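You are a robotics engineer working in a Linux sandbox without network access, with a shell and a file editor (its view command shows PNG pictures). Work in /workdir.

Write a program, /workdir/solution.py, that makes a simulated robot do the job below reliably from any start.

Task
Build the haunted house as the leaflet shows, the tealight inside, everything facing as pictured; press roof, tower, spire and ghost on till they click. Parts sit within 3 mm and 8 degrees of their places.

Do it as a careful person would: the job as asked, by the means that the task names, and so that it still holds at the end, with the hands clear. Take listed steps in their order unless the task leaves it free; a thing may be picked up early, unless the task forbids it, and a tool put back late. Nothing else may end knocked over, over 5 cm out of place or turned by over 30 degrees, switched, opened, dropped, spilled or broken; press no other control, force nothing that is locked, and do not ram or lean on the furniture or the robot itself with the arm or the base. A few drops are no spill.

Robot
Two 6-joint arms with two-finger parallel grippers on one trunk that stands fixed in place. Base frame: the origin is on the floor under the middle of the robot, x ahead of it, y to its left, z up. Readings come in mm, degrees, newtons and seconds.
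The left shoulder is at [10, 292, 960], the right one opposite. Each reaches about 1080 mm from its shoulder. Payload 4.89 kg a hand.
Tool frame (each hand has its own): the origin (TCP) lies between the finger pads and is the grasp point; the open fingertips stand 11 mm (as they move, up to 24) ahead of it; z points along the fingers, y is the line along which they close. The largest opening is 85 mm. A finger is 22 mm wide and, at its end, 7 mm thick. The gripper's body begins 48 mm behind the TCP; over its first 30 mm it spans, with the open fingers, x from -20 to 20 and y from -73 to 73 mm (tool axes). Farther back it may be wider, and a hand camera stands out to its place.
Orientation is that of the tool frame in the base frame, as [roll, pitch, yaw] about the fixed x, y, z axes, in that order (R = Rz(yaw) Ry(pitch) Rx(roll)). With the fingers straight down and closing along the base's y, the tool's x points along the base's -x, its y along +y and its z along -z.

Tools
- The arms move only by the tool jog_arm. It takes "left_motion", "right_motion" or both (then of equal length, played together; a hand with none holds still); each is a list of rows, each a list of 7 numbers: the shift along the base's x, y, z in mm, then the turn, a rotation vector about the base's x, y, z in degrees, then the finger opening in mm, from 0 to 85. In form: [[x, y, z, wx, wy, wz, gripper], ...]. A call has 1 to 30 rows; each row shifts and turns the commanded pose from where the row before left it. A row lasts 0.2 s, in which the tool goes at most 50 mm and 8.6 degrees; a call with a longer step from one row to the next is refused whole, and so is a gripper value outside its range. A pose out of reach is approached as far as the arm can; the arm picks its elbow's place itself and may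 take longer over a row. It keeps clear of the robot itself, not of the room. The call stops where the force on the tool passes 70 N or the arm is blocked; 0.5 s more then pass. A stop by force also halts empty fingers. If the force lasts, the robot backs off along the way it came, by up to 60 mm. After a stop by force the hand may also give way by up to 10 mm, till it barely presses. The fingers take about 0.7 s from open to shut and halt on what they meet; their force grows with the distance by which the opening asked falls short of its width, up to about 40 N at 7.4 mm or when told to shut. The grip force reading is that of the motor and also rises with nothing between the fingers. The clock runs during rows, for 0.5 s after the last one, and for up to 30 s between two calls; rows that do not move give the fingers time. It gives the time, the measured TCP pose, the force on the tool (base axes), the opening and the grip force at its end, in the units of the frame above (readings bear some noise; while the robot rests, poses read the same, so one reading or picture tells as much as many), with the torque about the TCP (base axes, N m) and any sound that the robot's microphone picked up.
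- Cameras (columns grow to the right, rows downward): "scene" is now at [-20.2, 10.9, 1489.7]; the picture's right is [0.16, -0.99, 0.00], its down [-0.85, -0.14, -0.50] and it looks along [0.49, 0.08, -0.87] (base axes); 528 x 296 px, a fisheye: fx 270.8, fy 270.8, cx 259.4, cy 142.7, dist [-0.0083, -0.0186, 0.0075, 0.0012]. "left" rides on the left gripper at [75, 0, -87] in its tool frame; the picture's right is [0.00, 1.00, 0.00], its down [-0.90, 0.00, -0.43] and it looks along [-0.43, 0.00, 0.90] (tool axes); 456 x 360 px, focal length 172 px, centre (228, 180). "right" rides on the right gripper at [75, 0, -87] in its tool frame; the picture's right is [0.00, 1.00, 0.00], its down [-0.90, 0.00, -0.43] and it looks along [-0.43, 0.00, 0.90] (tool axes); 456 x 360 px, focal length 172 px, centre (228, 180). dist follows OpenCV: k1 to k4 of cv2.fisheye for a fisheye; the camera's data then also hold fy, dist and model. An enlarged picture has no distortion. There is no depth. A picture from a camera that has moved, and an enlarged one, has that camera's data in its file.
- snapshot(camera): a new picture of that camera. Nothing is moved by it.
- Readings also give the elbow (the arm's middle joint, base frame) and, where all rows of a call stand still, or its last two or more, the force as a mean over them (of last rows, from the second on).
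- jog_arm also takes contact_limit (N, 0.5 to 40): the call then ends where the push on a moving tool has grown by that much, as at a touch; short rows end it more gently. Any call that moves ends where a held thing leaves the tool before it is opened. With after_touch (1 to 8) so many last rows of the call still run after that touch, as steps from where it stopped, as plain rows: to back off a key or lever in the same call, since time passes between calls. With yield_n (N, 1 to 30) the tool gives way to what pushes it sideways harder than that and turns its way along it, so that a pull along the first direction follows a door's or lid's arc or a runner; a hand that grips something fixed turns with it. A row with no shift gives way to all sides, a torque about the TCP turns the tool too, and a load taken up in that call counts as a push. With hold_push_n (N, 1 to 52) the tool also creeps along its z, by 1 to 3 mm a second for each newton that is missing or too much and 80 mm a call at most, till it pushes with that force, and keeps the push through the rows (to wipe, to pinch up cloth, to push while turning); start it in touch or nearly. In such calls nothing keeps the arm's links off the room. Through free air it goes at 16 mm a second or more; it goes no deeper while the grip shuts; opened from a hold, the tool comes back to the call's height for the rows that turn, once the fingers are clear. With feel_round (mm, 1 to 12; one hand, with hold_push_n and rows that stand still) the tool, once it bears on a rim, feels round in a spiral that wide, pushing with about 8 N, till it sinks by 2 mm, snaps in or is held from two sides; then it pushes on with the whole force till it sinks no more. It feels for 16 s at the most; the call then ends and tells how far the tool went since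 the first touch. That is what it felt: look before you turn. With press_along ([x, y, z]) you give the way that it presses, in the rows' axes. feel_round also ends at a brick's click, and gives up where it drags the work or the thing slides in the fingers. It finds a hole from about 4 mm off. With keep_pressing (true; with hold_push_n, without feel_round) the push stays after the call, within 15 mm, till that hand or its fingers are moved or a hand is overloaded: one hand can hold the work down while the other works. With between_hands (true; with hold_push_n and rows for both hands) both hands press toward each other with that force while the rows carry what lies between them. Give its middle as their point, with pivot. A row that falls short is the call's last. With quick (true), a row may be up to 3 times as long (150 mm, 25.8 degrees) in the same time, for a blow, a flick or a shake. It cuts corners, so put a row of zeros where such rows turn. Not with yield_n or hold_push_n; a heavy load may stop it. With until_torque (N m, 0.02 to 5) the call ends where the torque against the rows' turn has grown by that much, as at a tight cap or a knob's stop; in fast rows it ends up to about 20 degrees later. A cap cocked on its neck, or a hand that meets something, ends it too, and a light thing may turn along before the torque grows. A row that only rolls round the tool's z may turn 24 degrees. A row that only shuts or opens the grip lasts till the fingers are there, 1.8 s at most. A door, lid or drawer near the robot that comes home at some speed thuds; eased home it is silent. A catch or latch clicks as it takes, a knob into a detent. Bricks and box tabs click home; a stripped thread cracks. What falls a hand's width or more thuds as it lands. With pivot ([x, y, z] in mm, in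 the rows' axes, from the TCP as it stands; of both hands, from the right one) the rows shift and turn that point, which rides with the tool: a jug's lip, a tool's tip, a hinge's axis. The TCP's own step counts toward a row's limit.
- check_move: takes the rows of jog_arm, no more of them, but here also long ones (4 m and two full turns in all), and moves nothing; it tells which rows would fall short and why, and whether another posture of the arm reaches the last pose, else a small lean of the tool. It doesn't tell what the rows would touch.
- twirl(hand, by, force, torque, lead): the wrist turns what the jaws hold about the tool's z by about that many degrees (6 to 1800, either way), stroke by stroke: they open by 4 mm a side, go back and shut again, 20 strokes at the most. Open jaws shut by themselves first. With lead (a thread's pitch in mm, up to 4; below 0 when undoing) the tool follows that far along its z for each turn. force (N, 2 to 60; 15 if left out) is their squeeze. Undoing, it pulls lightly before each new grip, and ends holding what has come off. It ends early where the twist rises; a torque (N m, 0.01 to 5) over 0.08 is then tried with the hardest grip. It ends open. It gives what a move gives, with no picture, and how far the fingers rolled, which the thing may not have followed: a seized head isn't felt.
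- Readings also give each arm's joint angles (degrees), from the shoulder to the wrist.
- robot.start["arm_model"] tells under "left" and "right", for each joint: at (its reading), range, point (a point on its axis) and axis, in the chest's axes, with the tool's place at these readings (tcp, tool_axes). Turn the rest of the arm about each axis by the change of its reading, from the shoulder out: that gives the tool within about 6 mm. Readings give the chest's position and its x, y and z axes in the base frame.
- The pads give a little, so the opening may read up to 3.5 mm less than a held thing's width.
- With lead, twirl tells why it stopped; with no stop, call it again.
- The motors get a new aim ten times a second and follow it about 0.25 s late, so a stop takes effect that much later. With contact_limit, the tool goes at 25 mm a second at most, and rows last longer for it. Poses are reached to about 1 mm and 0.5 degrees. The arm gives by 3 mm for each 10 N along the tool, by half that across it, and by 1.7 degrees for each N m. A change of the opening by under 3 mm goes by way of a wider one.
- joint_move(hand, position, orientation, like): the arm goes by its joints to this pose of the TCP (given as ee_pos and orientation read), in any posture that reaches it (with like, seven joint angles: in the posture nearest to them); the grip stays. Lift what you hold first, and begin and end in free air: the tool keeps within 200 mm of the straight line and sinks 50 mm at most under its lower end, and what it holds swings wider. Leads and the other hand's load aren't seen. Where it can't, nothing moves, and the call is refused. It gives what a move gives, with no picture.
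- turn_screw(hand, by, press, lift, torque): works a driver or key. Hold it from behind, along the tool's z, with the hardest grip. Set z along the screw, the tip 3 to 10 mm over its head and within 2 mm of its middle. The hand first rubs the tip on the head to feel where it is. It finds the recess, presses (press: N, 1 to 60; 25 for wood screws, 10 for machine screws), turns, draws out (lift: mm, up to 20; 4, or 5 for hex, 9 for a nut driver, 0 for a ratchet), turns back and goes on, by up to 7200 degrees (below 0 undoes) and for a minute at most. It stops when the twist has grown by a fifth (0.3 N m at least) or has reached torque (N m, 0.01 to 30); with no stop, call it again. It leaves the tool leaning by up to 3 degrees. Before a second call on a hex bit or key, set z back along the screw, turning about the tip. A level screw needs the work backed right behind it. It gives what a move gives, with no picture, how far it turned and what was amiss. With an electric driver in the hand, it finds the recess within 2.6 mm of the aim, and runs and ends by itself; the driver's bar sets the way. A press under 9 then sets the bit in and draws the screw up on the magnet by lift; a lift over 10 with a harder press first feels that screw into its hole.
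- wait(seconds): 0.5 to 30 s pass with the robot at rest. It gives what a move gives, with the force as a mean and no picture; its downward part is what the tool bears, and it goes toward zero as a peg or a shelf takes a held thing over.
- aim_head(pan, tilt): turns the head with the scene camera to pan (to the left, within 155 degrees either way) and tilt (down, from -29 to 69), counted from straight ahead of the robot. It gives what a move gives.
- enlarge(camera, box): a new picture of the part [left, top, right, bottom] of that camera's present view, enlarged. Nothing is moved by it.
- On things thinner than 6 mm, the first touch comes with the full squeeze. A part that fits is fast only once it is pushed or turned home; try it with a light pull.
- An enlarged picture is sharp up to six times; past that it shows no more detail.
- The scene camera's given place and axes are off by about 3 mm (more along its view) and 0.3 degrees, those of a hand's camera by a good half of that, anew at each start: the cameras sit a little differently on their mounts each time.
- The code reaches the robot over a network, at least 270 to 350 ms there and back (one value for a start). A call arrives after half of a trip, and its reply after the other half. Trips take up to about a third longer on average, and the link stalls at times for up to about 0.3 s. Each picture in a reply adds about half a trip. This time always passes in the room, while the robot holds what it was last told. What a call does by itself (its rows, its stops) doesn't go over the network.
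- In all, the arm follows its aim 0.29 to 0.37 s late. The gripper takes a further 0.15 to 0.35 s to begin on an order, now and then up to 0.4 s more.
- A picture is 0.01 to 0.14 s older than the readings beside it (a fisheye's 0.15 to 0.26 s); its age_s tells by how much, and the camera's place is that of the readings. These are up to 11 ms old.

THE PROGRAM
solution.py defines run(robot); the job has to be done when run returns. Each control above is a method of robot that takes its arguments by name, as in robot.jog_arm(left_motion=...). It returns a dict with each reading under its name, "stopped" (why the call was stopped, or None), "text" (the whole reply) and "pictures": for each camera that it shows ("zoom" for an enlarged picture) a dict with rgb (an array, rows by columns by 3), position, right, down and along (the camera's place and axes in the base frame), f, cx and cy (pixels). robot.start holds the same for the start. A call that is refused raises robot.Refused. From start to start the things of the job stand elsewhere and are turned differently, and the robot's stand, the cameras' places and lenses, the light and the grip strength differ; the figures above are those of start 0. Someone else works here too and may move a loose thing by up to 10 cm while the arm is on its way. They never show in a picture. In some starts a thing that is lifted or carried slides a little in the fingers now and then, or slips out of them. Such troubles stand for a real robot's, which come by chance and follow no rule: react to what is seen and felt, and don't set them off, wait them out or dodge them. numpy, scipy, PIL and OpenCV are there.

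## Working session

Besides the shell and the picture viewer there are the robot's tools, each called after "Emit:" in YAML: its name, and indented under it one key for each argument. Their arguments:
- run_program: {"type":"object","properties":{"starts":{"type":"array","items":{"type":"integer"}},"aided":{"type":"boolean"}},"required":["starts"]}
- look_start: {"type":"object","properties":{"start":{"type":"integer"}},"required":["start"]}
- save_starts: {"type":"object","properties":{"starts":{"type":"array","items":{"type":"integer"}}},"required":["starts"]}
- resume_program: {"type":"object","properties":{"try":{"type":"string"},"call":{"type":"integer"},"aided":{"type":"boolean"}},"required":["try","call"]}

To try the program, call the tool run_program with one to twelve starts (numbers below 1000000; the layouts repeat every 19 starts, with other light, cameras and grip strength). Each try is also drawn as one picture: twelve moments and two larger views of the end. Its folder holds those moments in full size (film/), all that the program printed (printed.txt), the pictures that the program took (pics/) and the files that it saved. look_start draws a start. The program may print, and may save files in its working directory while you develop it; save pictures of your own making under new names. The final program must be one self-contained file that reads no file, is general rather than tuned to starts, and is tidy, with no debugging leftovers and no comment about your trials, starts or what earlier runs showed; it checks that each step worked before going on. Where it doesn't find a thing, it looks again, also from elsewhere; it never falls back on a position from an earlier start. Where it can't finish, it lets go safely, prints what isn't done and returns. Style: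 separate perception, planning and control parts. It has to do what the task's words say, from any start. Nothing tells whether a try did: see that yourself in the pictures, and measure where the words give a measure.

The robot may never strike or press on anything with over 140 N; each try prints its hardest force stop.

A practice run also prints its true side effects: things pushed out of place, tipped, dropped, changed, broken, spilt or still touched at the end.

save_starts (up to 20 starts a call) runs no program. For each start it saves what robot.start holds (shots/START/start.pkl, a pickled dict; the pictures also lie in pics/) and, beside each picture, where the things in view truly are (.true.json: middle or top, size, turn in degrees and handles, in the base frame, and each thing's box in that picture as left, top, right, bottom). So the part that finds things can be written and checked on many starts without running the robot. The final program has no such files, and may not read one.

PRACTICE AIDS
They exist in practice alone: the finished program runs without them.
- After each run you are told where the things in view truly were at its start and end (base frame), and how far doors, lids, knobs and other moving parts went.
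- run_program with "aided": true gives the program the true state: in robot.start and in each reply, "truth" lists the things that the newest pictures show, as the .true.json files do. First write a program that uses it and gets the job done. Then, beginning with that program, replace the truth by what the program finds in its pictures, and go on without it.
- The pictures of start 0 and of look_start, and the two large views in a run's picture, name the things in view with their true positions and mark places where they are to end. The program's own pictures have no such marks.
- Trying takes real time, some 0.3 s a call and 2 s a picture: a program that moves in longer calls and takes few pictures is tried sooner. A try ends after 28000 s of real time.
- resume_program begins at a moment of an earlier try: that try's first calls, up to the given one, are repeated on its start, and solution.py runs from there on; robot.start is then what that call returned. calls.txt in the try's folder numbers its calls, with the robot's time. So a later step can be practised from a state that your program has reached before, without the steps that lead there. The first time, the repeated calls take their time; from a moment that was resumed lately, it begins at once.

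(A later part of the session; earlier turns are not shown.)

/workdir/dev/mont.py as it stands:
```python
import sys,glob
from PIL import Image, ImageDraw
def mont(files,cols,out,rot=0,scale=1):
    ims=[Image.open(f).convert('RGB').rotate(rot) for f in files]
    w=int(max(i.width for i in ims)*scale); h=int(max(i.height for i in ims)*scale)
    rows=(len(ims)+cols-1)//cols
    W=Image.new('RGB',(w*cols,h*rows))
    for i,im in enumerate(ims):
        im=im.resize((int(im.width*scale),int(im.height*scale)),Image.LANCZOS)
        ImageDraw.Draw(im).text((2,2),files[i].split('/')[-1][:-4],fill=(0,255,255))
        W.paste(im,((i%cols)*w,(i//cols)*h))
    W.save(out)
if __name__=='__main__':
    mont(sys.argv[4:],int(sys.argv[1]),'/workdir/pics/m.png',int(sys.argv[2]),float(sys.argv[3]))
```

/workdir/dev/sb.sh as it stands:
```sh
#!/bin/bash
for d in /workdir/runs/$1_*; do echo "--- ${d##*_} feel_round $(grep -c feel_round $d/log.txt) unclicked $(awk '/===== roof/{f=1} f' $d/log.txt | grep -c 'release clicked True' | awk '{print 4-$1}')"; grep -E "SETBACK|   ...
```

Emit:
run_program:
  starts: [0,1,3,4,8,10,11,14]
  aided: true

```text
start 0: the program ran to its end; ended at 4136 s after 1513 calls; force stops 0; side effects: hh spire on the floor; picture: runs/031_start0/film.png
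truly, at the start (base frame, mm): house base middle [837.0, -216.0, 780.0], turned -1.0 degrees; door wall middle [689.0, -88.0, 778.0], turned -90.0 degrees; window wall middle [734.0, -88.0, 778.0], turned -90.0 degrees; window wall middle [779.0, -88.0, 778.0], turned -90.0 degrees; window wall middle [824.0, -88.0, 778.0], turned -90.0 degrees; battery tealight middle [588.0, -78.0, 757.0], turned 43.0 degrees; house roof middle [654.0, -205.0, 768.0], turned 57.0 degrees; house tower middle [677.0, -343.0, 762.0], turned -53.0 degrees; tower spire middle [611.0, -398.0, 770.0], turned 178.0 degrees; yard ghost middle [547.0, -154.0, 761.0], turned -19.0 degrees; grinning pumpkin middle [636.0, 72.0, 755.0], turned -76.0 degrees; toy candle middle [738.0, 102.0, 770.0], turned -90.0 degrees; top hat middle [631.0, 157.0, 753.0], turned -90.0 degrees; picket fence middle [781.0, 64.0, 766.0], turned -90.0 degrees; picket fence middle [781.0, 140.0, 766.0], turned -90.0 degrees; grave cross middle [836.0, 64.0, 779.0], turned -90.0 degrees
truly, at the end (base frame, mm): house base middle [833.0, -215.0, 780.0], turned 0.0 degrees; door wall middle [809.0, -238.0, 785.0], turned 180.0 degrees; window wall middle [776.0, -205.0, 785.0], turned 90.0 degrees; window wall middle [809.0, -172.0, 785.0], turned 180.0 degrees; window wall middle [842.0, -205.0, 785.0], turned -90.0 degrees; battery tealight middle [809.0, -205.0, 767.0], turned 43.0 degrees; house roof middle [809.0, -205.0, 842.0], turned 90.0 degrees; house tower middle [809.0, -205.0, 885.0], turned -90.0 degrees; tower spire middle [769.0, -123.0, 13.0], turned 19.0 degrees; yard ghost middle [547.0, -154.0, 761.0], turned -19.0 degrees; raven middle [610.0, 234.0, 757.0], turned -102.0 degrees; top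 hat middle [631.0, 157.0, 753.0], turned -90.0 degrees
Not fitted: spire, ghost. Last setback: no spire is in sight.
CHECK [('spire', ([-40.0, 82.0, -918.0], 0, 113)), ('ghost', ([-338.0, 91.0, -10.0], -19, 0))]

start 1: the program ran to its end; ended at 953 s after 350 calls; force stops 0; side effects: none; picture: runs/031_start1/film.png
truly, at the start (base frame, mm): house base middle [688.0, -236.0, 780.0], turned -102.0 degrees; door wall middle [688.0, -88.0, 778.0], turned -90.0 degrees; window wall middle [733.0, -88.0, 778.0], turned -90.0 degrees; window wall middle [778.0, -88.0, 778.0], turned -90.0 degrees; window wall middle [823.0, -88.0, 778.0], turned -90.0 degrees; battery tealight middle [589.0, -366.0, 757.0], turned 7.0 degrees; house roof middle [599.0, -486.0, 768.0], turned 34.0 degrees; house tower middle [807.0, -374.0, 762.0], turned 96.0 degrees; tower spire middle [542.0, -288.0, 770.0], turned -62.0 degrees; yard ghost middle [815.0, -163.0, 761.0], turned -174.0 degrees; grinning pumpkin middle [636.0, 72.0, 755.0], turned -76.0 degrees; top hat middle [631.0, 157.0, 753.0], turned -90.0 degrees; toy candle middle [738.0, 102.0, 770.0], turned -90.0 degrees; raven middle [610.0, 234.0, 757.0], turned -102.0 degrees; picket fence middle [781.0, 64.0, 766.0], turned -90.0 degrees; picket fence middle [781.0, 140.0, 766.0], turned -90.0 degrees
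truly, at the end (base frame, mm): house base middle [686.0, -237.0, 780.0], turned -102.0 degrees; door wall middle [688.0, -88.0, 778.0], turned -90.0 degrees; window wall middle [732.0, -88.0, 778.0], turned -90.0 degrees; window wall middle [762.0, -153.0, 749.0], turned -91.0 degrees; window wall middle [694.0, -248.0, 785.0], turned 168.0 degrees; battery tealight middle [700.0, -216.0, 767.0], turned -5.0 degrees; house roof middle [599.0, -486.0, 768.0], turned 34.0 degrees; house tower middle [807.0, -374.0, 762.0], turned 96.0 degrees; tower spire middle [542.0, -288.0, 770.0], turned -62.0 degrees; yard ghost middle [815.0, -163.0, 761.0], turned -174.0 degrees; raven middle [610.0, 234.0, 757.0], turned -102.0 degrees; top hat middle [631.0, 157.0, 753.0], turned -90.0 degrees
Not fitted: window wall, window wall, door wall, roof, tower, spire, ghost. Last setback: the window wall cannot be gripped where it lies.
CHECK [('window wall', ([-39.0, -26.0, 0.0], -90, 0)), ('window wall', ([-14.0, -65.0, 0.0], 0, 0)), ('door wall', ([20.0, 121.0, -7.0], 12, 0)), ('roof', ([-102.0, -270.0, -74.0], -44, 0)), ('tower', ([106.0, -158.0, -123.0], 18, 0)), ('spire', ([-159.0, -72.0, -161.0], 0, 0)), ('ghost', ([169.0, 119.0, -10.0], -72, 0))]

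start 3: the program ran to its end; ended at 1679 s after 381 calls; force stops 0; side effects: none; picture: runs/031_start3/film.png
truly, at the start (base frame, mm): house base middle [561.0, -253.0, 780.0], turned 61.0 degrees; door wall middle [539.0, -88.0, 778.0], turned -90.0 degrees; window wall middle [584.0, -88.0, 778.0], turned -90.0 degrees; window wall middle [629.0, -88.0, 778.0], turned -90.0 degrees; window wall middle [674.0, -88.0, 778.0], turned -90.0 degrees; battery tealight middle [536.0, 3.0, 757.0], turned 10.0 degrees; house roof middle [684.0, -426.0, 768.0], turned 83.0 degrees; house tower middle [464.0, -42.0, 762.0], turned 96.0 degrees; tower spire middle [541.0, -430.0, 770.0], turned 133.0 degrees; yard ghost middle [729.0, -148.0, 761.0], turned -53.0 degrees; picket fence middle [631.0, 64.0, 766.0], turned -90.0 degrees; grave cross middle [686.0, 64.0, 779.0], turned -90.0 degrees; toy candle middle [588.0, 102.0, 770.0], turned -90.0 degrees; grinning pumpkin middle [486.0, 72.0, 755.0], turned -76.0 degrees; picket fence middle [631.0, 140.0, 766.0], turned -90.0 degrees; gravestone middle [686.0, 140.0, 776.0], turned -90.0 degrees
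truly, at the end (base frame, mm): house base middle [562.0, -255.0, 780.0], turned 61.0 degrees; door wall middle [539.0, -88.0, 778.0], turned -90.0 degrees; window wall middle [571.0, -288.0, 776.0], turned -123.0 degrees; window wall middle [512.0, -255.0, 785.0], turned -119.0 degrees; window wall middle [557.0, -242.0, 785.0], turned 151.0 degrees; battery tealight middle [541.0, -272.0, 767.0], turned -64.0 degrees; house roof middle [684.0, -426.0, 768.0], turned 83.0 degrees; house tower middle [464.0, -42.0, 762.0], turned 96.0 degrees; tower spire middle [541.0, -430.0, 770.0], turned 133.0 degrees; yard ghost middle [729.0, -148.0, 761.0], turned -53.0 degrees; raven middle [460.0, 234.0, 757.0], turned -102.0 degrees; graveyard plinth middle [601.0, 307.0, 771.0], turned -90.0 degrees; arm bone middle [665.0, 455.0, 768.0], turned 180.0 degrees; arm bone middle [665.0, 493.0, 768.0], turned 180.0 degrees; leg bone middle [664.0, 531.0, 767.0], turned -180.0 degrees; top hat middle [481.0, 157.0, 753.0], turned -90.0 degrees
Not fitted: window wall, door wall, roof, tower, spire, ghost. Last setback: the window wall cannot be gripped where it lies.
CHECK [('window wall', ([-14.0, 45.0, 0.0], -90, 0)), ('door wall', ([-31.0, 199.0, -7.0], 29, 0)), ('roof', ([142.0, -155.0, -74.0], 22, 0)), ('tower', ([-78.0, 229.0, -123.0], 35, 0)), ('spire', ([-1.0, -159.0, -161.0], 0, 0)), ('ghost', ([116.0, 76.0, -10.0], -114, 0))]

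start 4: the program crashed; ended at 852 s after 336 calls; force stops 1, the hardest at 70 N; side effects: hh wall3 is still touched; picture: runs/031_start4/film.png
truly, at the start (base frame, mm): house base middle [735.0, -320.0, 780.0], turned 92.0 degrees; door wall middle [688.0, -188.0, 778.0], turned -90.0 degrees; window wall middle [733.0, -188.0, 778.0], turned -90.0 degrees; window wall middle [778.0, -188.0, 778.0], turned -90.0 degrees; window wall middle [823.0, -188.0, 778.0], turned -90.0 degrees; battery tealight middle [610.0, -175.0, 757.0], turned 158.0 degrees; house roof middle [776.0, -534.0, 768.0], turned 0.0 degrees; house tower middle [592.0, -493.0, 762.0], turned 70.0 degrees; tower spire middle [643.0, -597.0, 770.0], turned -119.0 degrees; yard ghost middle [931.0, -334.0, 761.0], turned 0.0 degrees; grinning pumpkin middle [636.0, -28.0, 755.0], turned -76.0 degrees; top hat middle [631.0, 57.0, 753.0], turned -90.0 degrees; toy candle middle [738.0, 2.0, 770.0], turned -90.0 degrees; raven middle [610.0, 134.0, 757.0], turned -102.0 degrees; picket fence middle [781.0, -36.0, 766.0], turned -90.0 degrees; picket fence middle [781.0, 40.0, 766.0], turned -90.0 degrees
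truly, at the end (base frame, mm): house base middle [696.0, -350.0, 780.0], turned 96.0 degrees; door wall middle [688.0, -188.0, 778.0], turned -90.0 degrees; window wall middle [733.0, -188.0, 778.0], turned -90.0 degrees; window wall middle [778.0, -188.0, 778.0], turned -90.0 degrees; window wall middle [686.0, -345.0, 887.0], turned -174.0 degrees; battery tealight middle [689.0, -374.0, 767.0], turned 147.0 degrees; house roof middle [776.0, -534.0, 768.0], turned 0.0 degrees; house tower middle [592.0, -493.0, 762.0], turned 70.0 degrees; tower spire middle [643.0, -597.0, 770.0], turned -119.0 degrees; yard ghost middle [931.0, -334.0, 761.0], turned 0.0 degrees; picket fence middle [781.0, -36.0, 766.0], turned -90.0 degrees; grinning pumpkin middle [636.0, -28.0, 755.0], turned -76.0 degrees; leaflet middle [1067.0, -391.0, 873.0], turned -87.0 degrees; grave cross middle [836.0, -36.0, 779.0], turned -90.0 degrees; toy candle middle [738.0, 2.0, 770.0], turned -90.0 degrees; picket fence middle [781.0, 40.0, 766.0], turned -90.0 degrees
Traceback (most recent call last):
  File "solution.py", line 1951, in run
    _run(robot)
    ~~~~^^^^^^^
  File "solution.py", line 1865, in run
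    if missing := builder.build():
                  ~~~~~~~~~~~~~^^
  File "solution.py", line 1851, in build
    if not self.scene.open_steps() or not self.persist(self.fit_part, 14):
                                          ~~~~~~~~~~~~^^^^^^^^^^^^^^^^^^^
  File "solution.py", line 1839, in persist
    if action():
       ~~~~~~^^
  File "solution.py", line 1896, in g
    r = f(*a, **k)
  File "solution.py", line 1806, in fit_part
    self.insert(inv(scene.base.pose) @ raised(plan.goal, -short), short)
    ~~~~~~~~~~~^^^^^^^^^^^^^^^^^^^^^^^^^^^^^^^^^^^^^^^^^^^^^^^^^^^^^^^^^
  File "solution.py", line 1768, in insert
    self.line_up(seat, short)
    ~~~~~~~~~~~~^^^^^^^^^^^^^
  File "solution.py", line 1728, in line_up
    hold = self.measure_hold()
  File "solution.py", line 1667, in measure_hold
    thing.pose, _ = measure_held(view, thing, arm.pose @ frame(z=fingertip(arm.width) - 6))
                    ~~~~~~~~~~~~^^^^^^^^^^^^^^^^^^^^^^^^^^^^^^^^^^^^^^^^^^^^^^^^^^^^^^^^^^^
  File "solution.py", line 1896, in g
    r = f(*a, **k)
  File "solution.py", line 936, in measure_held
    slid = sweep(view, thing.shape, thing.pose, pads, (12, 0, 12, 0, 20, 0), 1.0)
  File "solution.py", line 554, in sweep
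    scores = view.edge_scores(moved, normals, max(1.0, 0.5 * step * view.scale(pivot[:3, 3])))
  File "solution.py", line 536, in edge_scores
    xx, xy, yy = np.moveaxis(cv2.remap(tensor, at[..., 0], at[..., 1], cv2.INTER_LINEAR), 2, 0)
                             ~~~~~~~~~^^^^^^^^^^^^^^^^^^^^^^^^^^^^^^^^^^^^^^^^^^^^^^^^^^
cv2.error: OpenCV(4.12.0) /io/opencv/modules/imgproc/src/imgwarp.cpp:1713: error: (-215:Assertion failed) dst.cols < SHRT_MAX && dst.rows < SHRT_MAX && src.cols < SHRT_MAX && src.rows < SHRT_MAX in function 'remap'

start 8: the program ran to its end; ended at 1732 s after 741 calls; force stops 0; side effects: none; picture: runs/031_start8/film.png
truly, at the start (base frame, mm): house base middle [634.0, -399.0, 780.0], turned 178.0 degrees; door wall middle [539.0, -188.0, 778.0], turned -90.0 degrees; window wall middle [584.0, -188.0, 778.0], turned -90.0 degrees; window wall middle [629.0, -188.0, 778.0], turned -90.0 degrees; window wall middle [674.0, -188.0, 778.0], turned -90.0 degrees; battery tealight middle [439.0, -584.0, 757.0], turned 16.0 degrees; house roof middle [592.0, -562.0, 768.0], turned 45.0 degrees; house tower middle [487.0, -349.0, 762.0], turned 85.0 degrees; tower spire middle [435.0, -210.0, 770.0], turned -144.0 degrees; yard ghost middle [399.0, -334.0, 761.0], turned -130.0 degrees; grinning pumpkin middle [486.0, -28.0, 755.0], turned -76.0 degrees; toy candle middle [588.0, 2.0, 770.0], turned -90.0 degrees; top hat middle [481.0, 57.0, 753.0], turned -90.0 degrees; picket fence middle [631.0, -36.0, 766.0], turned -90.0 degrees; picket fence middle [631.0, 40.0, 766.0], turned -90.0 degrees; grave cross middle [686.0, -36.0, 779.0], turned -90.0 degrees
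truly, at the end (base frame, mm): house base middle [639.0, -401.0, 780.0], turned 177.0 degrees; door wall middle [664.0, -379.0, 785.0], turned 177.0 degrees; window wall middle [695.0, -413.0, 785.0], turned 87.0 degrees; window wall middle [661.0, -445.0, 785.0], turned 177.0 degrees; window wall middle [629.0, -410.0, 785.0], turned -93.0 degrees; battery tealight middle [662.0, -411.0, 767.0], turned 42.0 degrees; house roof middle [662.0, -412.0, 842.0], turned 87.0 degrees; house tower middle [662.0, -412.0, 885.0], turned 87.0 degrees; tower spire middle [662.0, -412.0, 931.0], turned -139.0 degrees; yard ghost middle [588.0, -367.0, 771.0], turned 178.0 degrees; leg bone middle [664.0, 431.0, 767.0], turned -180.0 degrees; leg bone middle [664.0, 469.0, 767.0], turned 180.0 degrees; arm bone middle [665.0, 393.0, 768.0], turned 180.0 degrees; arm bone middle [665.0, 355.0, 768.0], turned 180.0 degrees; graveyard plinth middle [601.0, 207.0, 771.0], turned -90.0 degrees; raven middle [460.0, 134.0, 757.0], turned -102.0 degrees
The haunted house is built.
CHECK ok

start 10: the program ran to its end; ended at 1041 s after 481 calls; force stops 0; side effects: none; picture: runs/031_start10/film.png
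truly, at the start (base frame, mm): house base middle [743.0, -243.0, 780.0], turned 91.0 degrees; door wall middle [689.0, -88.0, 778.0], turned -90.0 degrees; window wall middle [734.0, -88.0, 778.0], turned -90.0 degrees; window wall middle [779.0, -88.0, 778.0], turned -90.0 degrees; window wall middle [824.0, -88.0, 778.0], turned -90.0 degrees; battery tealight middle [606.0, -92.0, 757.0], turned -116.0 degrees; house roof middle [745.0, -436.0, 768.0], turned 84.0 degrees; house tower middle [584.0, -480.0, 762.0], turned 124.0 degrees; tower spire middle [609.0, -274.0, 770.0], turned -160.0 degrees; yard ghost middle [851.0, -171.0, 761.0], turned -37.0 degrees; grinning pumpkin middle [636.0, 72.0, 755.0], turned -76.0 degrees; top hat middle [631.0, 157.0, 753.0], turned -90.0 degrees; toy candle middle [738.0, 102.0, 770.0], turned -90.0 degrees; picket fence middle [781.0, 64.0, 766.0], turned -90.0 degrees; raven middle [610.0, 234.0, 757.0], turned -102.0 degrees; picket fence middle [781.0, 140.0, 766.0], turned -90.0 degrees
truly, at the end (base frame, mm): house base middle [742.0, -243.0, 780.0], turned 91.0 degrees; door wall middle [765.0, -266.0, 785.0], turned 91.0 degrees; window wall middle [733.0, -300.0, 785.0], turned -179.0 degrees; window wall middle [699.0, -268.0, 785.0], turned -89.0 degrees; window wall middle [731.0, -234.0, 785.0], turned -179.0 degrees; battery tealight middle [733.0, -267.0, 767.0], turned -145.0 degrees; house roof middle [732.0, -267.0, 842.0], turned 92.0 degrees; house tower middle [732.0, -267.0, 885.0], turned -178.0 degrees; tower spire middle [732.0, -267.0, 931.0], turned 117.0 degrees; yard ghost middle [771.0, -190.0, 771.0], turned 92.0 degrees; raven middle [610.0, 234.0, 757.0], turned -102.0 degrees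; top hat middle [631.0, 157.0, 753.0], turned -90.0 degrees
The haunted house is built.
CHECK ok

start 11: the program ran to its end; ended at 1456 s after 634 calls; force stops 0; side effects: none; picture: runs/031_start11/film.png
truly, at the start (base frame, mm): house base middle [696.0, -256.0, 780.0], turned -91.0 degrees; door wall middle [639.0, -88.0, 778.0], turned -90.0 degrees; window wall middle [684.0, -88.0, 778.0], turned -90.0 degrees; window wall middle [729.0, -88.0, 778.0], turned -90.0 degrees; window wall middle [774.0, -88.0, 778.0], turned -90.0 degrees; battery tealight middle [837.0, -196.0, 757.0], turned 37.0 degrees; house roof middle [645.0, -410.0, 768.0], turned -176.0 degrees; house tower middle [819.0, -374.0, 762.0], turned 44.0 degrees; tower spire middle [530.0, -339.0, 770.0], turned -94.0 degrees; yard ghost middle [564.0, -35.0, 761.0], turned 125.0 degrees; grinning pumpkin middle [586.0, 72.0, 755.0], turned -76.0 degrees; toy candle middle [688.0, 102.0, 770.0], turned -90.0 degrees; top hat middle [581.0, 157.0, 753.0], turned -90.0 degrees; picket fence middle [731.0, 64.0, 766.0], turned -90.0 degrees; picket fence middle [731.0, 140.0, 766.0], turned -90.0 degrees; grave cross middle [786.0, 64.0, 779.0], turned -90.0 degrees
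truly, at the end (base frame, mm): house base middle [704.0, -252.0, 780.0], turned -94.0 degrees; door wall middle [683.0, -227.0, 785.0], turned -94.0 degrees; window wall middle [718.0, -196.0, 785.0], turned -4.0 degrees; window wall middle [749.0, -232.0, 785.0], turned -94.0 degrees; window wall middle [713.0, -262.0, 785.0], turned 176.0 degrees; house roof middle [715.0, -229.0, 842.0], turned -94.0 degrees; house tower middle [715.0, -229.0, 885.0], turned 86.0 degrees; tower spire middle [715.0, -229.0, 931.0], turned -98.0 degrees; yard ghost middle [669.0, -302.0, 771.0], turned -95.0 degrees; raven middle [560.0, 234.0, 757.0], turned -102.0 degrees; graveyard plinth middle [701.0, 307.0, 771.0], turned -90.0 degrees; top hat middle [581.0, 157.0, 753.0], turned -90.0 degrees; grinning pumpkin middle [586.0, 72.0, 755.0], turned -76.0 degrees
The haunted house is built.
CHECK ok

start 14: the program ran to its end; ended at 984 s after 446 calls; force stops 0; side effects: none; picture: runs/031_start14/film.png
truly, at the start (base frame, mm): house base middle [671.0, -274.0, 780.0], turned 143.0 degrees; door wall middle [639.0, -88.0, 778.0], turned -90.0 degrees; window wall middle [684.0, -88.0, 778.0], turned -90.0 degrees; window wall middle [729.0, -88.0, 778.0], turned -90.0 degrees; window wall middle [774.0, -88.0, 778.0], turned -90.0 degrees; battery tealight middle [487.0, -166.0, 757.0], turned 73.0 degrees; house roof middle [795.0, -462.0, 768.0], turned 68.0 degrees; house tower middle [590.0, -425.0, 762.0], turned 18.0 degrees; tower spire middle [515.0, -457.0, 770.0], turned 94.0 degrees; yard ghost middle [527.0, -321.0, 761.0], turned -106.0 degrees; grinning pumpkin middle [586.0, 72.0, 755.0], turned -76.0 degrees; toy candle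 middle [688.0, 102.0, 770.0], turned -90.0 degrees; picket fence middle [731.0, 64.0, 766.0], turned -90.0 degrees; top hat middle [581.0, 157.0, 753.0], turned -90.0 degrees; grave cross middle [786.0, 64.0, 779.0], turned -90.0 degrees; picket fence middle [731.0, 140.0, 766.0], turned -90.0 degrees
truly, at the end (base frame, mm): house base middle [668.0, -272.0, 780.0], turned 144.0 degrees; door wall middle [701.0, -268.0, 785.0], turned 144.0 degrees; window wall middle [708.0, -313.0, 785.0], turned -126.0 degrees; window wall middle [661.0, -321.0, 785.0], turned 144.0 degrees; window wall middle [655.0, -275.0, 785.0], turned -126.0 degrees; battery tealight middle [681.0, -295.0, 767.0], turned 7.0 degrees; house roof middle [681.0, -294.0, 842.0], turned -36.0 degrees; house tower middle [681.0, -294.0, 885.0], turned -36.0 degrees; tower spire middle [681.0, -294.0, 931.0], turned 103.0 degrees; yard ghost middle [532.0, -396.0, 761.0], turned -144.0 degrees; raven middle [560.0, 234.0, 757.0], turned -102.0 degrees; graveyard plinth middle [701.0, 307.0, 771.0], turned -90.0 degrees; top hat middle [581.0, 157.0, 753.0], turned -90.0 degrees
Not fitted: ghost. Last setback: there is no clear way.
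CHECK [('ghost', ([-112.0, -179.0, -10.0], 72, 0))]
```

```bash
cd /workdir; grep -v "plan seat\|standing\|aligned\|resync\|^  mat" runs/031_start4/log.txt | sed 's/; the commanded.*//' | cut -c1-230 | head -75
```

```text
  rest base [734.3 -321.6 740.0 yaw 91.8 tilt 0.0] share 0.96 moved [-0.77, 0.77, 0.0] 0.34 ov001 [([735.0, -320.0, 780.0], 92.0, 0)]
  fit calibrate [735.5 -320.5 740.6 yaw 91.6 tilt 0.0] share 0.92 change [1.14, -1.25, 0.62, -0.0, -0.0, -0.12] ov002
calibrated [0.93, 1.45, 1.12, 0.1, 0.04, 0.09] mat [722.0, -358.0] 740.62 leaflet [971.0 -358.1 740.0 yaw 2.0 tilt 0.0] clutter 2
===== tealight 67.2
  rest tealight [610.3 -175.8 740.6 yaw 0.0 tilt 0.0] share 0.83 moved [0.77, 0.82, 0.0] 0.0 ov003 [([610.0, -175.0, 757.0], 158.0, 0)]
    jog 81.2 {'contact_limit': 5} [612.0 -177.0 773.2 yaw 15.1 tilt 0.1] [0.5, -0.1, -1.0] 54.4  []
  rest tealight [610.2 -175.8 740.6 yaw 0.0 tilt 0.0] share 0.8 moved [-0.09, -0.0, 0.0] -0.0 ov004 [([610.0, -175.0, 757.0], 158.0, 0)]
  fit take_hold [610.5 -176.5 740.6 yaw -0.0 tilt 0.0] share 0.74 change [0.29, -0.7, 0.0, 0.0, -0.0, -0.0] ov005
  route 0.0s [[609.0, -175.0, 875.0], [726.0, -345.0, 875.0]]
  held tealight share 0.77 slid [-0.01, -0.03, 0.0, -0.05, 0.02, -0.0] ov006 [726.95, -346.05, 863.36] [([727.0, -346.0, 863.0], 145.0, 0)]
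  rest base [735.7 -320.3 740.6 yaw 91.6 tilt 0.0] share 0.83 moved [0.21, 0.11, 0.0] -0.04 ov007 [([735.0, -320.0, 780.0], 92.0, 0)]
    jog 106.4 {'contact_limit': 5} [726.8 -345.5 802.0 yaw 2.0 tilt 0.4] [0.0, 0.3, 0.2] 37.8  []
  held tealight share 0.75 slid [-0.05, -0.04, -0.04, -0.01, -0.0, -0.0] ov008 [727.1, -345.79, 789.2] [([727.0, -345.0, 789.0], 145.0, 0)]
  rest base [735.7 -320.5 740.6 yaw 91.6 tilt 0.0] share 0.97 moved [-0.05, -0.18, -0.0] -0.03 ov009 [([735.0, -320.0, 780.0], 92.0, 0)]
    jog 111.6 {'contact_limit': 5} [727.2 -345.5 787.7 yaw 2.0 tilt 0.4] [0.0, 0.4, 0.5] 37.8  []
    jog 120.3 {'contact_limit': 5} [726.2 -344.3 780.4 yaw 1.5 tilt 0.3] [-0.3, 0.8, 1.3] 37.8 TOUCH []
  release clicked False [([727.0, -344.0, 767.0], 145.0, 0)]
  rest base [735.5 -320.4 740.6 yaw 91.6 tilt 0.0] share 0.91 moved [-0.11, 0.13, -0.0] 0.04 ov010 [([735.0, -320.0, 780.0], 92.0, 0)]
  fit is_there [726.0 -345.4 751.0 yaw 91.6 tilt 0.1] share 0.85 change [-0.72, 0.28, 0.37, -0.12, -0.01, -0.0] ov011
===== window wall 127.8
  rest window wall [823.4 -188.9 743.6 yaw -90.0 tilt 0.0] share 0.88 moved [0.27, -0.81, 0.0] -0.48 ov012 [([823.0, -188.0, 778.0], -90.0, 0)]
    jog 142.4 {'contact_limit': 5} [825.1 -189.5 821.4 yaw 90.4 tilt 0.2] [-0.3, 0.0, 0.3] 22.3  []
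  rest window wall [823.6 -188.7 743.6 yaw -89.9 tilt 0.0] share 0.97 moved [0.26, 0.12, -0.0] 0.05 ov013 [([823.0, -188.0, 778.0], -90.0, 0)]
  fit take_hold [824.1 -188.5 743.6 yaw -89.7 tilt 0.0] share 0.8 change [-0.23, 0.42, 0.0, -0.0, -0.0, 0.22] ov014
  route 0.0s [[822.0, -188.0, 903.0], [724.0, -312.0, 914.0]]
!!! SETBACK 162.3 TEST drop window wall at 16
  release clicked False [([778.0, -188.0, 778.0], -90.0, 0)]
== review 169.9 ['window wall']
  rest window wall [726.7 -259.7 740.6 yaw 104.3 tilt 0.0] share 0.57 moved [-1.27, 3.44, -0.0] -2.75 ov015 [([728.0, -266.0, 752.0], -166.0, 90)]
  locate window wall 4.6s ('[737.0 -300.8 752.2 yaw -165.8 tilt 88.8]', [728.4, -266.8, 752.9], ['ov016', 'ov017', 'ov018']) [([728.0, -266.0, 752.0], -166.0, 90)]
  examined window wall [725.56, -261.07, 755.62] [737.0 -300.8 752.2 yaw -165.8 tilt 88.8]
===== window wall 204.4
  plan mat window wall 4.8s ('tool', array([ 725., -252.,  772.,    0.,   -0.,  -76.]), 56, 73, 'to', array([ 568., -319.,  763.,    0.,   -0.,  -16.]), 'tilt', 89, 'z', 743)
  rest window wall [737.1 -300.8 752.2 yaw -165.5 tilt 88.8] share 0.78 moved [-0.07, -0.02, 0.0] 0.23 ov019 [([728.0, -266.0, 752.0], -166.0, 90)]
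  plan mat window wall 4.6s ('tool', array([ 725., -252.,  772.,    0.,   -0.,  -76.]), 56, 73, 'to', array([ 568., -319.,  763.,    0.,   -0.,  -16.]), 'tilt', 89, 'z', 743)
    jog 230.2 {'contact_limit': 5} [724.9 -252.4 775.2 yaw -75.7 tilt 0.1] [-0.1, -0.5, -0.9] 73.2  []
  rest window wall [736.9 -300.5 752.2 yaw -165.6 tilt 88.8] share 0.77 moved [-0.17, 0.28, 0.0] -0.09 ov020 [([728.0, -266.0, 752.0], -166.0, 90)]
!!! SETBACK 235.6 the fingers missed the window wall
  release clicked False None
== review 243.6 ['window wall']
  rest window wall [728.0 -259.7 740.6 yaw 104.5 tilt 0.0] share 0.55 moved [-1.39, 3.63, -0.0] 0.56 ov021 [([730.0, -266.0, 752.0], -165.0, 90)]
  locate window wall 5.3s ('[738.7 -300.8 751.4 yaw 14.5 tilt 88.1]', [730.0, -266.9, 752.6], ['ov022', 'ov023', 'ov024']) [([730.0, -266.0, 752.0], -165.0, 90)]
  examined window wall [725.59, -262.88, 755.62] [738.7 -300.8 751.4 yaw 14.5 tilt 88.1]
===== window wall 280.4
  plan mat window wall 6.2s ('tool', array([ 726., -252.,  772.,   -0.,    0.,  -76.]), 56, 73, 'to', array([ 568., -319.,  764.,   -0.,    0.,  -16.]), 'tilt', 88, 'z', 743)
  rest window wall [739.1 -300.8 751.4 yaw 14.8 tilt 88.1] share 0.95 moved [0.15, -0.09, -0.0] 0.34 ov025 [([730.0, -266.0, 752.0], -165.0, 90)]
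  plan mat window wall 6.6s ('tool', array([ 726., -253.,  772.,   -0.,    0.,  -75.]), 56, 73, 'to', array([ 568., -319.,  764.,   -0.,    0.,  -15.]), 'tilt', 88, 'z', 743)
    jog 310.1 {'contact_limit': 5} [726.2 -253.2 776.9 yaw -75.6 tilt 0.6] [0.0, 0.1, 0.3] 73.1  []
  rest window wall [738.5 -300.8 751.4 yaw 14.4 tilt 88.1] share 0.91 moved [-0.29, 0.15, 0.0] -0.43 ov026 [([730.0, -266.0, 752.0], -165.0, 90)]
!!! SETBACK 314.8 stopped in row 1 (right hand): the force on the tool passed its limit at 70 N (the readings are from after the stop)
    jog 316.9 {} [726.1 -251.6 778.8 yaw -74.9 tilt 0.2] [-1.5, -0.7, 0.9] 0.1 TOUCH ['stops so far: 1, the hardest at 70 N', 'stopped in row 1 (right hand): the force on the tool passed its limit at 70 N (the readings are from af
  release clicked False None
    jog 318.9 {} [726.2 -251.6 778.6 yaw -74.9 tilt 0.2] [-0.5, 0.7, 0.2] 73.4  ['stops so far: 1, the hardest at 70 N']
    jog 320.0 {} [726.2 -251.6 778.6 yaw -74.9 tilt 0.2] [0.7, 1.1, 0.1] 73.4  ['stops so far: 1, the hardest at 70 N']
    jog 323.0 {} [726.6 -251.8 849.1 yaw -74.9 tilt 0.2] [-0.7, -0.6, 0.2] 73.4  ['stops so far: 1, the hardest at 70 N']
    jog 324.5 {} [726.6 -251.8 849.0 yaw -74.9 tilt 0.2] [-0.7, 0.0, 0.0] 85.3  ['stops so far: 1, the hardest at 70 N']
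== review 324.5 []
    jog 328.7 {} [722.2 -257.6 1083.4 yaw 0.0 tilt 0.2] [0.1, 0.3, -0.1] 85.3  ['stops so far: 1, the hardest at 70 N']
    jog 332.4 {} [722.5 -507.6 1083.3 yaw -0.0 tilt 0.1] [0.3, 0.5, 0.3] 85.3  ['stops so far: 1, the hardest at 70 N']
    jog 335.3 {} [846.2 -507.2 1091.2 yaw 0.0 tilt 15.0] [-1.4, 0.7, -0.5] 85.3  ['stops so far: 1, the hardest at 70 N']
    jog 338.6 {} [873.1 -322.1 1085.9 yaw -1.0 tilt 15.2] [0.8, 0.1, -0.1] 85.3  ['stops so far: 1, the hardest at 70 N']
    jog 346.3 {} [698.7 -271.5 912.7 yaw 0.0 tilt 0.1] [-0.5, 0.8, 0.5] 85.3  ['stops so far: 1, the hardest at 70 N']
    jog 352.2 {} [753.6 -285.0 907.5 yaw 90.2 tilt 14.9] [1.0, 0.4, 0.0] 85.3  ['stops so far: 1, the hardest at 70 N']
    jog 359.8 {} [753.4 -259.2 908.2 yaw -79.6 tilt 14.9] [-0.1, 0.1, 0.1] 85.3  ['stops so far: 1, the hardest at 70 N']
    jog 361.9 {} [753.2 -257.6 907.1 yaw -89.8 tilt 15.3] [0.6, 1.0, 0.0] 85.3  ['stops so far: 1, the hardest at 70 N']
  rest window wall [716.0 -267.4 740.6 yaw 108.5 tilt 0.0] share 0.67 moved [-1.48, 3.71, -0.0] -2.14 ov027 [([718.0, -273.0, 752.0], -161.0, 90)]
  locate window wall 5.1s ('[729.6 -306.7 751.6 yaw -161.6 tilt 88.3]', [718.5, -273.5, 752.6], ['ov028', 'ov029', 'ov030']) [([718.0, -273.0, 752.0], -161.0, 90)]
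  examined window wall [712.52, -271.02, 755.62] [729.6 -306.7 751.6 yaw -161.6 tilt 88.3]
===== window wall 361.9
  plan mat window wall 6.0s ('tool', array([ 714., -259.,  772.,    0.,   -0.,  -72.]), 56, 73, 'to', array([ 567., -320.,  764.,    0.,   -0.,  -12.]), 'tilt', 88, 'z', 743)
    jog 376.8 {} [713.3 -259.6 817.1 yaw -71.6 tilt 0.4] [-0.8, 0.6, 0.0] 85.3  ['stops so far: 1, the hardest at 70 N']
  rest window wall [729.5 -306.9 751.6 yaw -161.4 tilt 88.3] share 0.99 moved [-0.18, -0.19, -0.0] 0.17 ov031 [([718.0, -273.0, 752.0], -161.0, 90)]
  plan mat window wall 5.8s ('tool', array([ 714., -260.,  772.,    0.,   -0.,  -71.]), 56, 73, 'to', array([ 567., -320.,  764.,    0.,   -0.,  -11.]), 'tilt', 88, 'z', 743)
    jog 385.3 {} [713.2 -259.6 817.1 yaw -71.6 tilt 0.1] [-0.8, 0.2, 0.3] 72.9  ['stops so far: 1, the hardest at 70 N']
    jog 389.0 {'contact_limit': 5} [713.1 -259.7 774.5 yaw -71.6 tilt 0.1] [0.4, 0.0, -0.4] 72.9  ['stops so far: 1, the hardest at 70 N']
```

```bash
cd /workdir && grep -v "plan seat\|standing\|resync\|^  mat\|jog [0-9.]* {} " runs/031_start4/log.txt | sed "s/; the commanded.*//; s/.'stops so far[^']*'.//" | awk '/===== window wall 361/{f=1} f' | cut -c1-200 | grep -v "rest window\|examined\|release\|== review" | head -60; dev/sb.sh 031 | grep -v locate | cut -c1-110 | awk '{k=$0; sub(/SETBACK [0-9.]*/,"",k); if (k!=p) print; p=k}'
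```

```text
===== window wall 361.9
  plan mat window wall 6.0s ('tool', array([ 714., -259.,  772.,    0.,   -0.,  -72.]), 56, 73, 'to', array([ 567., -320.,  764.,    0.,   -0.,  -12.]), 'tilt', 88, 'z', 743)
  plan mat window wall 5.8s ('tool', array([ 714., -260.,  772.,    0.,   -0.,  -71.]), 56, 73, 'to', array([ 567., -320.,  764.,    0.,   -0.,  -11.]), 'tilt', 88, 'z', 743)
    jog 389.0 {'contact_limit': 5} [713.1 -259.7 774.5 yaw -71.6 tilt 0.1] [0.4, 0.0, -0.4] 72.9  
    aligned [0.2, 0.1, -0.11] [0.06, 0.12, 0.18]
!!! SETBACK 394.9 the fingers missed the window wall
  locate window wall 5.1s ('[718.2 -314.3 751.8 yaw -155.4 tilt 88.6]', [703.7, -282.5, 752.6], ['ov034', 'ov035', 'ov036']) [([703.0, -282.0, 752.0], -155.0, 90)]
===== window wall 439.8
  plan mat window wall 4.9s ('tool', array([ 697., -269.,  772.,   -0.,    0.,  -65.]), 56, 73, 'to', array([ 568., -154.,  764.,   -0.,   -0.,   25.]), 'tilt', 89, 'z', 743)
  plan mat window wall 6.1s ('tool', array([ 697., -269.,  772.,   -0.,    0.,  -65.]), 56, 73, 'to', array([ 568., -154.,  764.,   -0.,   -0.,   25.]), 'tilt', 89, 'z', 743)
    jog 466.8 {'contact_limit': 5} [696.8 -269.2 775.7 yaw -65.4 tilt 0.3] [0.5, 0.0, 0.8] 73.2  
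    aligned [0.54, 0.45, -0.84] [-0.01, -0.23, -0.02]
!!! SETBACK 474.2 the fingers missed the window wall
  locate window wall 4.5s ('[706.3 -324.1 753.0 yaw 31.6 tilt 89.4]', [688.0, -294.3, 753.4], ['ov040', 'ov041', 'ov042']) [([688.0, -294.0, 752.0], -148.0, 90)]
===== window wall 518.8
  plan mat window wall 5.4s ('tool', array([ 680., -282.,  773.,    0.,   -0.,  -58.]), 56, 73, 'to', array([ 567., -148.,  763.,    0.,    0.,    2.]), 'tilt', 89, 'z', 743)
  plan mat window wall 4.9s ('tool', array([ 680., -282.,  773.,    0.,   -0.,  -58.]), 56, 73, 'to', array([ 567., -148.,  763.,    0.,    0.,    2.]), 'tilt', 89, 'z', 743)
    jog 555.4 {'contact_limit': 5} [680.2 -283.2 777.1 yaw -58.4 tilt 0.1] [-0.3, -0.6, -0.3] 73.2  
    aligned [0.23, 0.6, -0.31] [-0.29, 0.09, 0.0]
!!! SETBACK 565.0 the fingers missed the window wall
  locate window wall 4.9s ('[698.1 -329.4 753.6 yaw -145.2 tilt 90.2]', [678.2, -300.6, 753.5], ['ov046', 'ov047', 'ov048']) [([679.0, -302.0, 752.0], -145.0, 90)]
===== window wall 611.4
  plan mat window wall 6.7s ('tool', array([ 670., -288.,  772.,    0.,   -0.,  -55.]), 56, 73, 'to', array([ 567., -184.,  762.,    0.,    0.,    5.]), 'tilt', 90, 'z', 743)
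  plan mat window wall 6.9s ('tool', array([ 671., -290.,  772.,    0.,   -0.,  -55.]), 56, 73, 'to', array([ 567., -184.,  762.,    0.,    0.,    5.]), 'tilt', 90, 'z', 743)
    jog 652.5 {'contact_limit': 5} [671.3 -290.4 775.6 yaw -55.2 tilt 0.3] [-0.5, -0.7, 0.0] 73.3  
    aligned [-0.02, -0.55, -0.28] [-0.15, 0.04, -0.16]
!!! SETBACK 659.5 the fingers missed the window wall
  locate window wall 4.0s ('[699.3 -333.9 752.4 yaw -143.0 tilt 89.0]', [678.2, -306.0, 753.0], ['ov052', 'ov053', 'ov054']) [([678.0, -305.0, 752.0], -143.0, 90)]
===== window wall 703.8
  plan mat window wall 4.3s ('tool', array([ 657., -278.,  772.,   -0.,    0.,  -53.]), 56, 73, 'to', array([ 547., -187.,  763.,   -0.,   -0.,    7.]), 'tilt', 89, 'z', 743)
  plan mat window wall 3.9s ('tool', array([ 657., -278.,  772.,   -0.,    0.,  -53.]), 56, 73, 'to', array([ 547., -187.,  763.,   -0.,   -0.,    7.]), 'tilt', 89, 'z', 743)
    jog 735.2 {'contact_limit': 5} [657.6 -279.0 775.9 yaw -52.5 tilt 0.1] [-0.2, 0.9, 0.3] 73.0  
    aligned [-0.55, -0.19, -0.73] [-0.07, -0.07, -0.22]
!!! SETBACK 742.6 the fingers missed the window wall
  locate window wall 3.9s ('[698.8 -337.8 752.8 yaw -138.7 tilt 89.4]', [675.7, -311.5, 753.1], ['ov058', 'ov059', 'ov060']) [([675.0, -311.0, 752.0], -139.0, 90)]
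===== window wall 787.1
    jog 815.5 {'contact_limit': 5} [651.9 -285.3 775.2 yaw -48.8 tilt 55.1] [0.0, 0.3, 0.3] 73.1  
    aligned [-0.09, 0.59, -0.61] [-0.03, 0.19, 0.09]
  fit take_hold [698.9 -337.2 752.8 yaw -136.9 tilt 89.4] share 0.76 change [-0.62, 0.01, -0.61, 0.0, 1.64, 0.02] ov063
  route 0.0s [[652.0, -285.0, 919.0], [688.0, -361.0, 919.0]]
  held window wall share 0.94 slid [-5.91, 0.41, 12.74, -0.01, 2.98, 0.06] ov064 [684.74, -340.06, 870.37] [([685.0, -342.0, 883.0], -174.0, 1)]
  rest base [696.7 -350.9 740.6 yaw 95.9 tilt 0.0] share 0.91 moved [0.14, -1.12, -0.0] 0.23 ov065 [([696.0, -350.0, 780.0], 96.0, 0)]
    jog 837.6 {'contact_limit': 5} [687.2 -364.3 908.7 yaw -85.5 tilt 31.2] [0.0, -0.3, -0.5] 56.1  
    aligned [1.2, 0.28, -0.01] [-0.08, -0.3, -0.34]
    jog 848.8 {'contact_limit': 5} [688.2 -363.3 891.0 yaw -85.3 tilt 31.4] [-0.7, 0.3, 1.6] 56.1 TOUCH 
--- start0 feel_round 0 unclicked 2
!!! SETBACK 282.4 TEST drop window wall at 41
!!! SETBACK 481.0 TEST drop roof at 79
!!! SETBACK 675.0 TEST drop spire at 46
!!! SETBACK 946.2 no spire is in sight
!!! SETBACK 1156.4 the spire cannot be gripped where it lies
!!! SETBACK 1459.8 no spire is in sight
!!! SETBACK 1951.7 the spire is not where it was
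!!! SETBACK 2210.6 no spire is in sight
!!! SETBACK 3560.4 the spire is not where it was
!!! SETBACK 3828.0 no spire is in sight
--- start1 feel_round 0 unclicked 4
!!! SETBACK 242.2 TEST drop window wall at 40
!!! SETBACK 301.9 the window wall cannot be gripped where it lies
--- start10 feel_round 0 unclicked 0
!!! SETBACK 279.3 stopped in row 7 (right hand): the held thing left the tool
!!! SETBACK 479.4 stopped in row 8 (right hand): the held thing left the tool
!!! SETBACK 577.9 stopped in row 10 (right hand): the held thing left the tool
!!! SETBACK 792.0 TEST drop spire at 49
--- start11 feel_round 3 unclicked 0
!!! SETBACK 233.3 TEST drop window wall at 71
!!! SETBACK 376.8 stopped in row 15 (right hand): the held thing left the tool
!!! SETBACK 475.6 stopped in row 9 (right hand): the held thing left the tool
!!! SETBACK 857.1 TEST drop roof at 42
!!! SETBACK 955.8 the fingers missed the roof
!!! SETBACK 1301.9 TEST drop ghost at 76
--- start14 feel_round 0 unclicked 1
!!! SETBACK 157.8 stopped in row 7 (right hand): the held thing left the tool
!!! SETBACK 437.3 TEST drop door wall at 43
!!! SETBACK 595.6 TEST drop roof at 61
!!! SETBACK 854.2 TEST drop ghost at 11
!!! SETBACK 967.2 there is no clear way
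--- start3 feel_round 0 unclicked 4
!!! SETBACK 308.4 TEST drop window wall at 26
!!! SETBACK 389.4 the window wall cannot be gripped where it lies
--- start4 feel_round 0 unclicked 4
!!! SETBACK 162.3 TEST drop window wall at 16
!!! SETBACK 235.6 the fingers missed the window wall
!!! SETBACK 314.8 stopped in row 1 (right hand): the force on the tool passed its limit at 70 N (the readings 
!!! SETBACK 394.9 the fingers missed the window wall
--- start8 feel_round 0 unclicked 0
!!! SETBACK 176.7 TEST drop window wall at 15
!!! SETBACK 235.9 the window wall cannot be gripped where it lies
!!! SETBACK 362.4 stopped in row 1 (right hand): the held thing left the tool
!!! SETBACK 428.2 the window wall is not where it was
!!! SETBACK 591.5 stopped in row 10 (right hand): the held thing left the tool
!!! SETBACK 914.7 stopped in row 12 (right hand): the held thing left the tool
!!! SETBACK 1075.2 TEST drop roof at 70
!!! SETBACK 1251.5 stopped in row 9 (right hand): the held thing left the tool
!!! SETBACK 1394.8 the spire is not where it was
!!! SETBACK 1527.3 TEST drop ghost at 11
```

```bash
cd /workdir && python3 dev/mont.py 3 180 1.0 runs/031_start4/ov01[69]*.jpg runs/031_start4/ov020*.jpg runs/031_start4/ov032*.jpg runs/031_start4/ov063*.jpg runs/031_start4/ov064*.jpg; grep -n "" runs/031_start4/calls.txt | sed -n '1,2p'; awk '$0 ~ /(23[0-9]|39[0-9])\.[0-9] ?s?/' runs/031_start4/calls.txt | cut -c1-200 | head -30
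```

```text
1:1 4.4 s jog_arm
2:2 8.0 s jog_arm
99 230.2 s jog_arm
100 230.5 s enlarge
101 232.1 s jog_arm
102 234.2 s jog_arm
103 235.6 s jog_arm
104 237.9 s jog_arm
105 239.1 s jog_arm
157 391.0 s jog_arm
158 393.5 s jog_arm
159 394.9 s jog_arm
160 397.4 s jog_arm
161 398.6 s jog_arm
```

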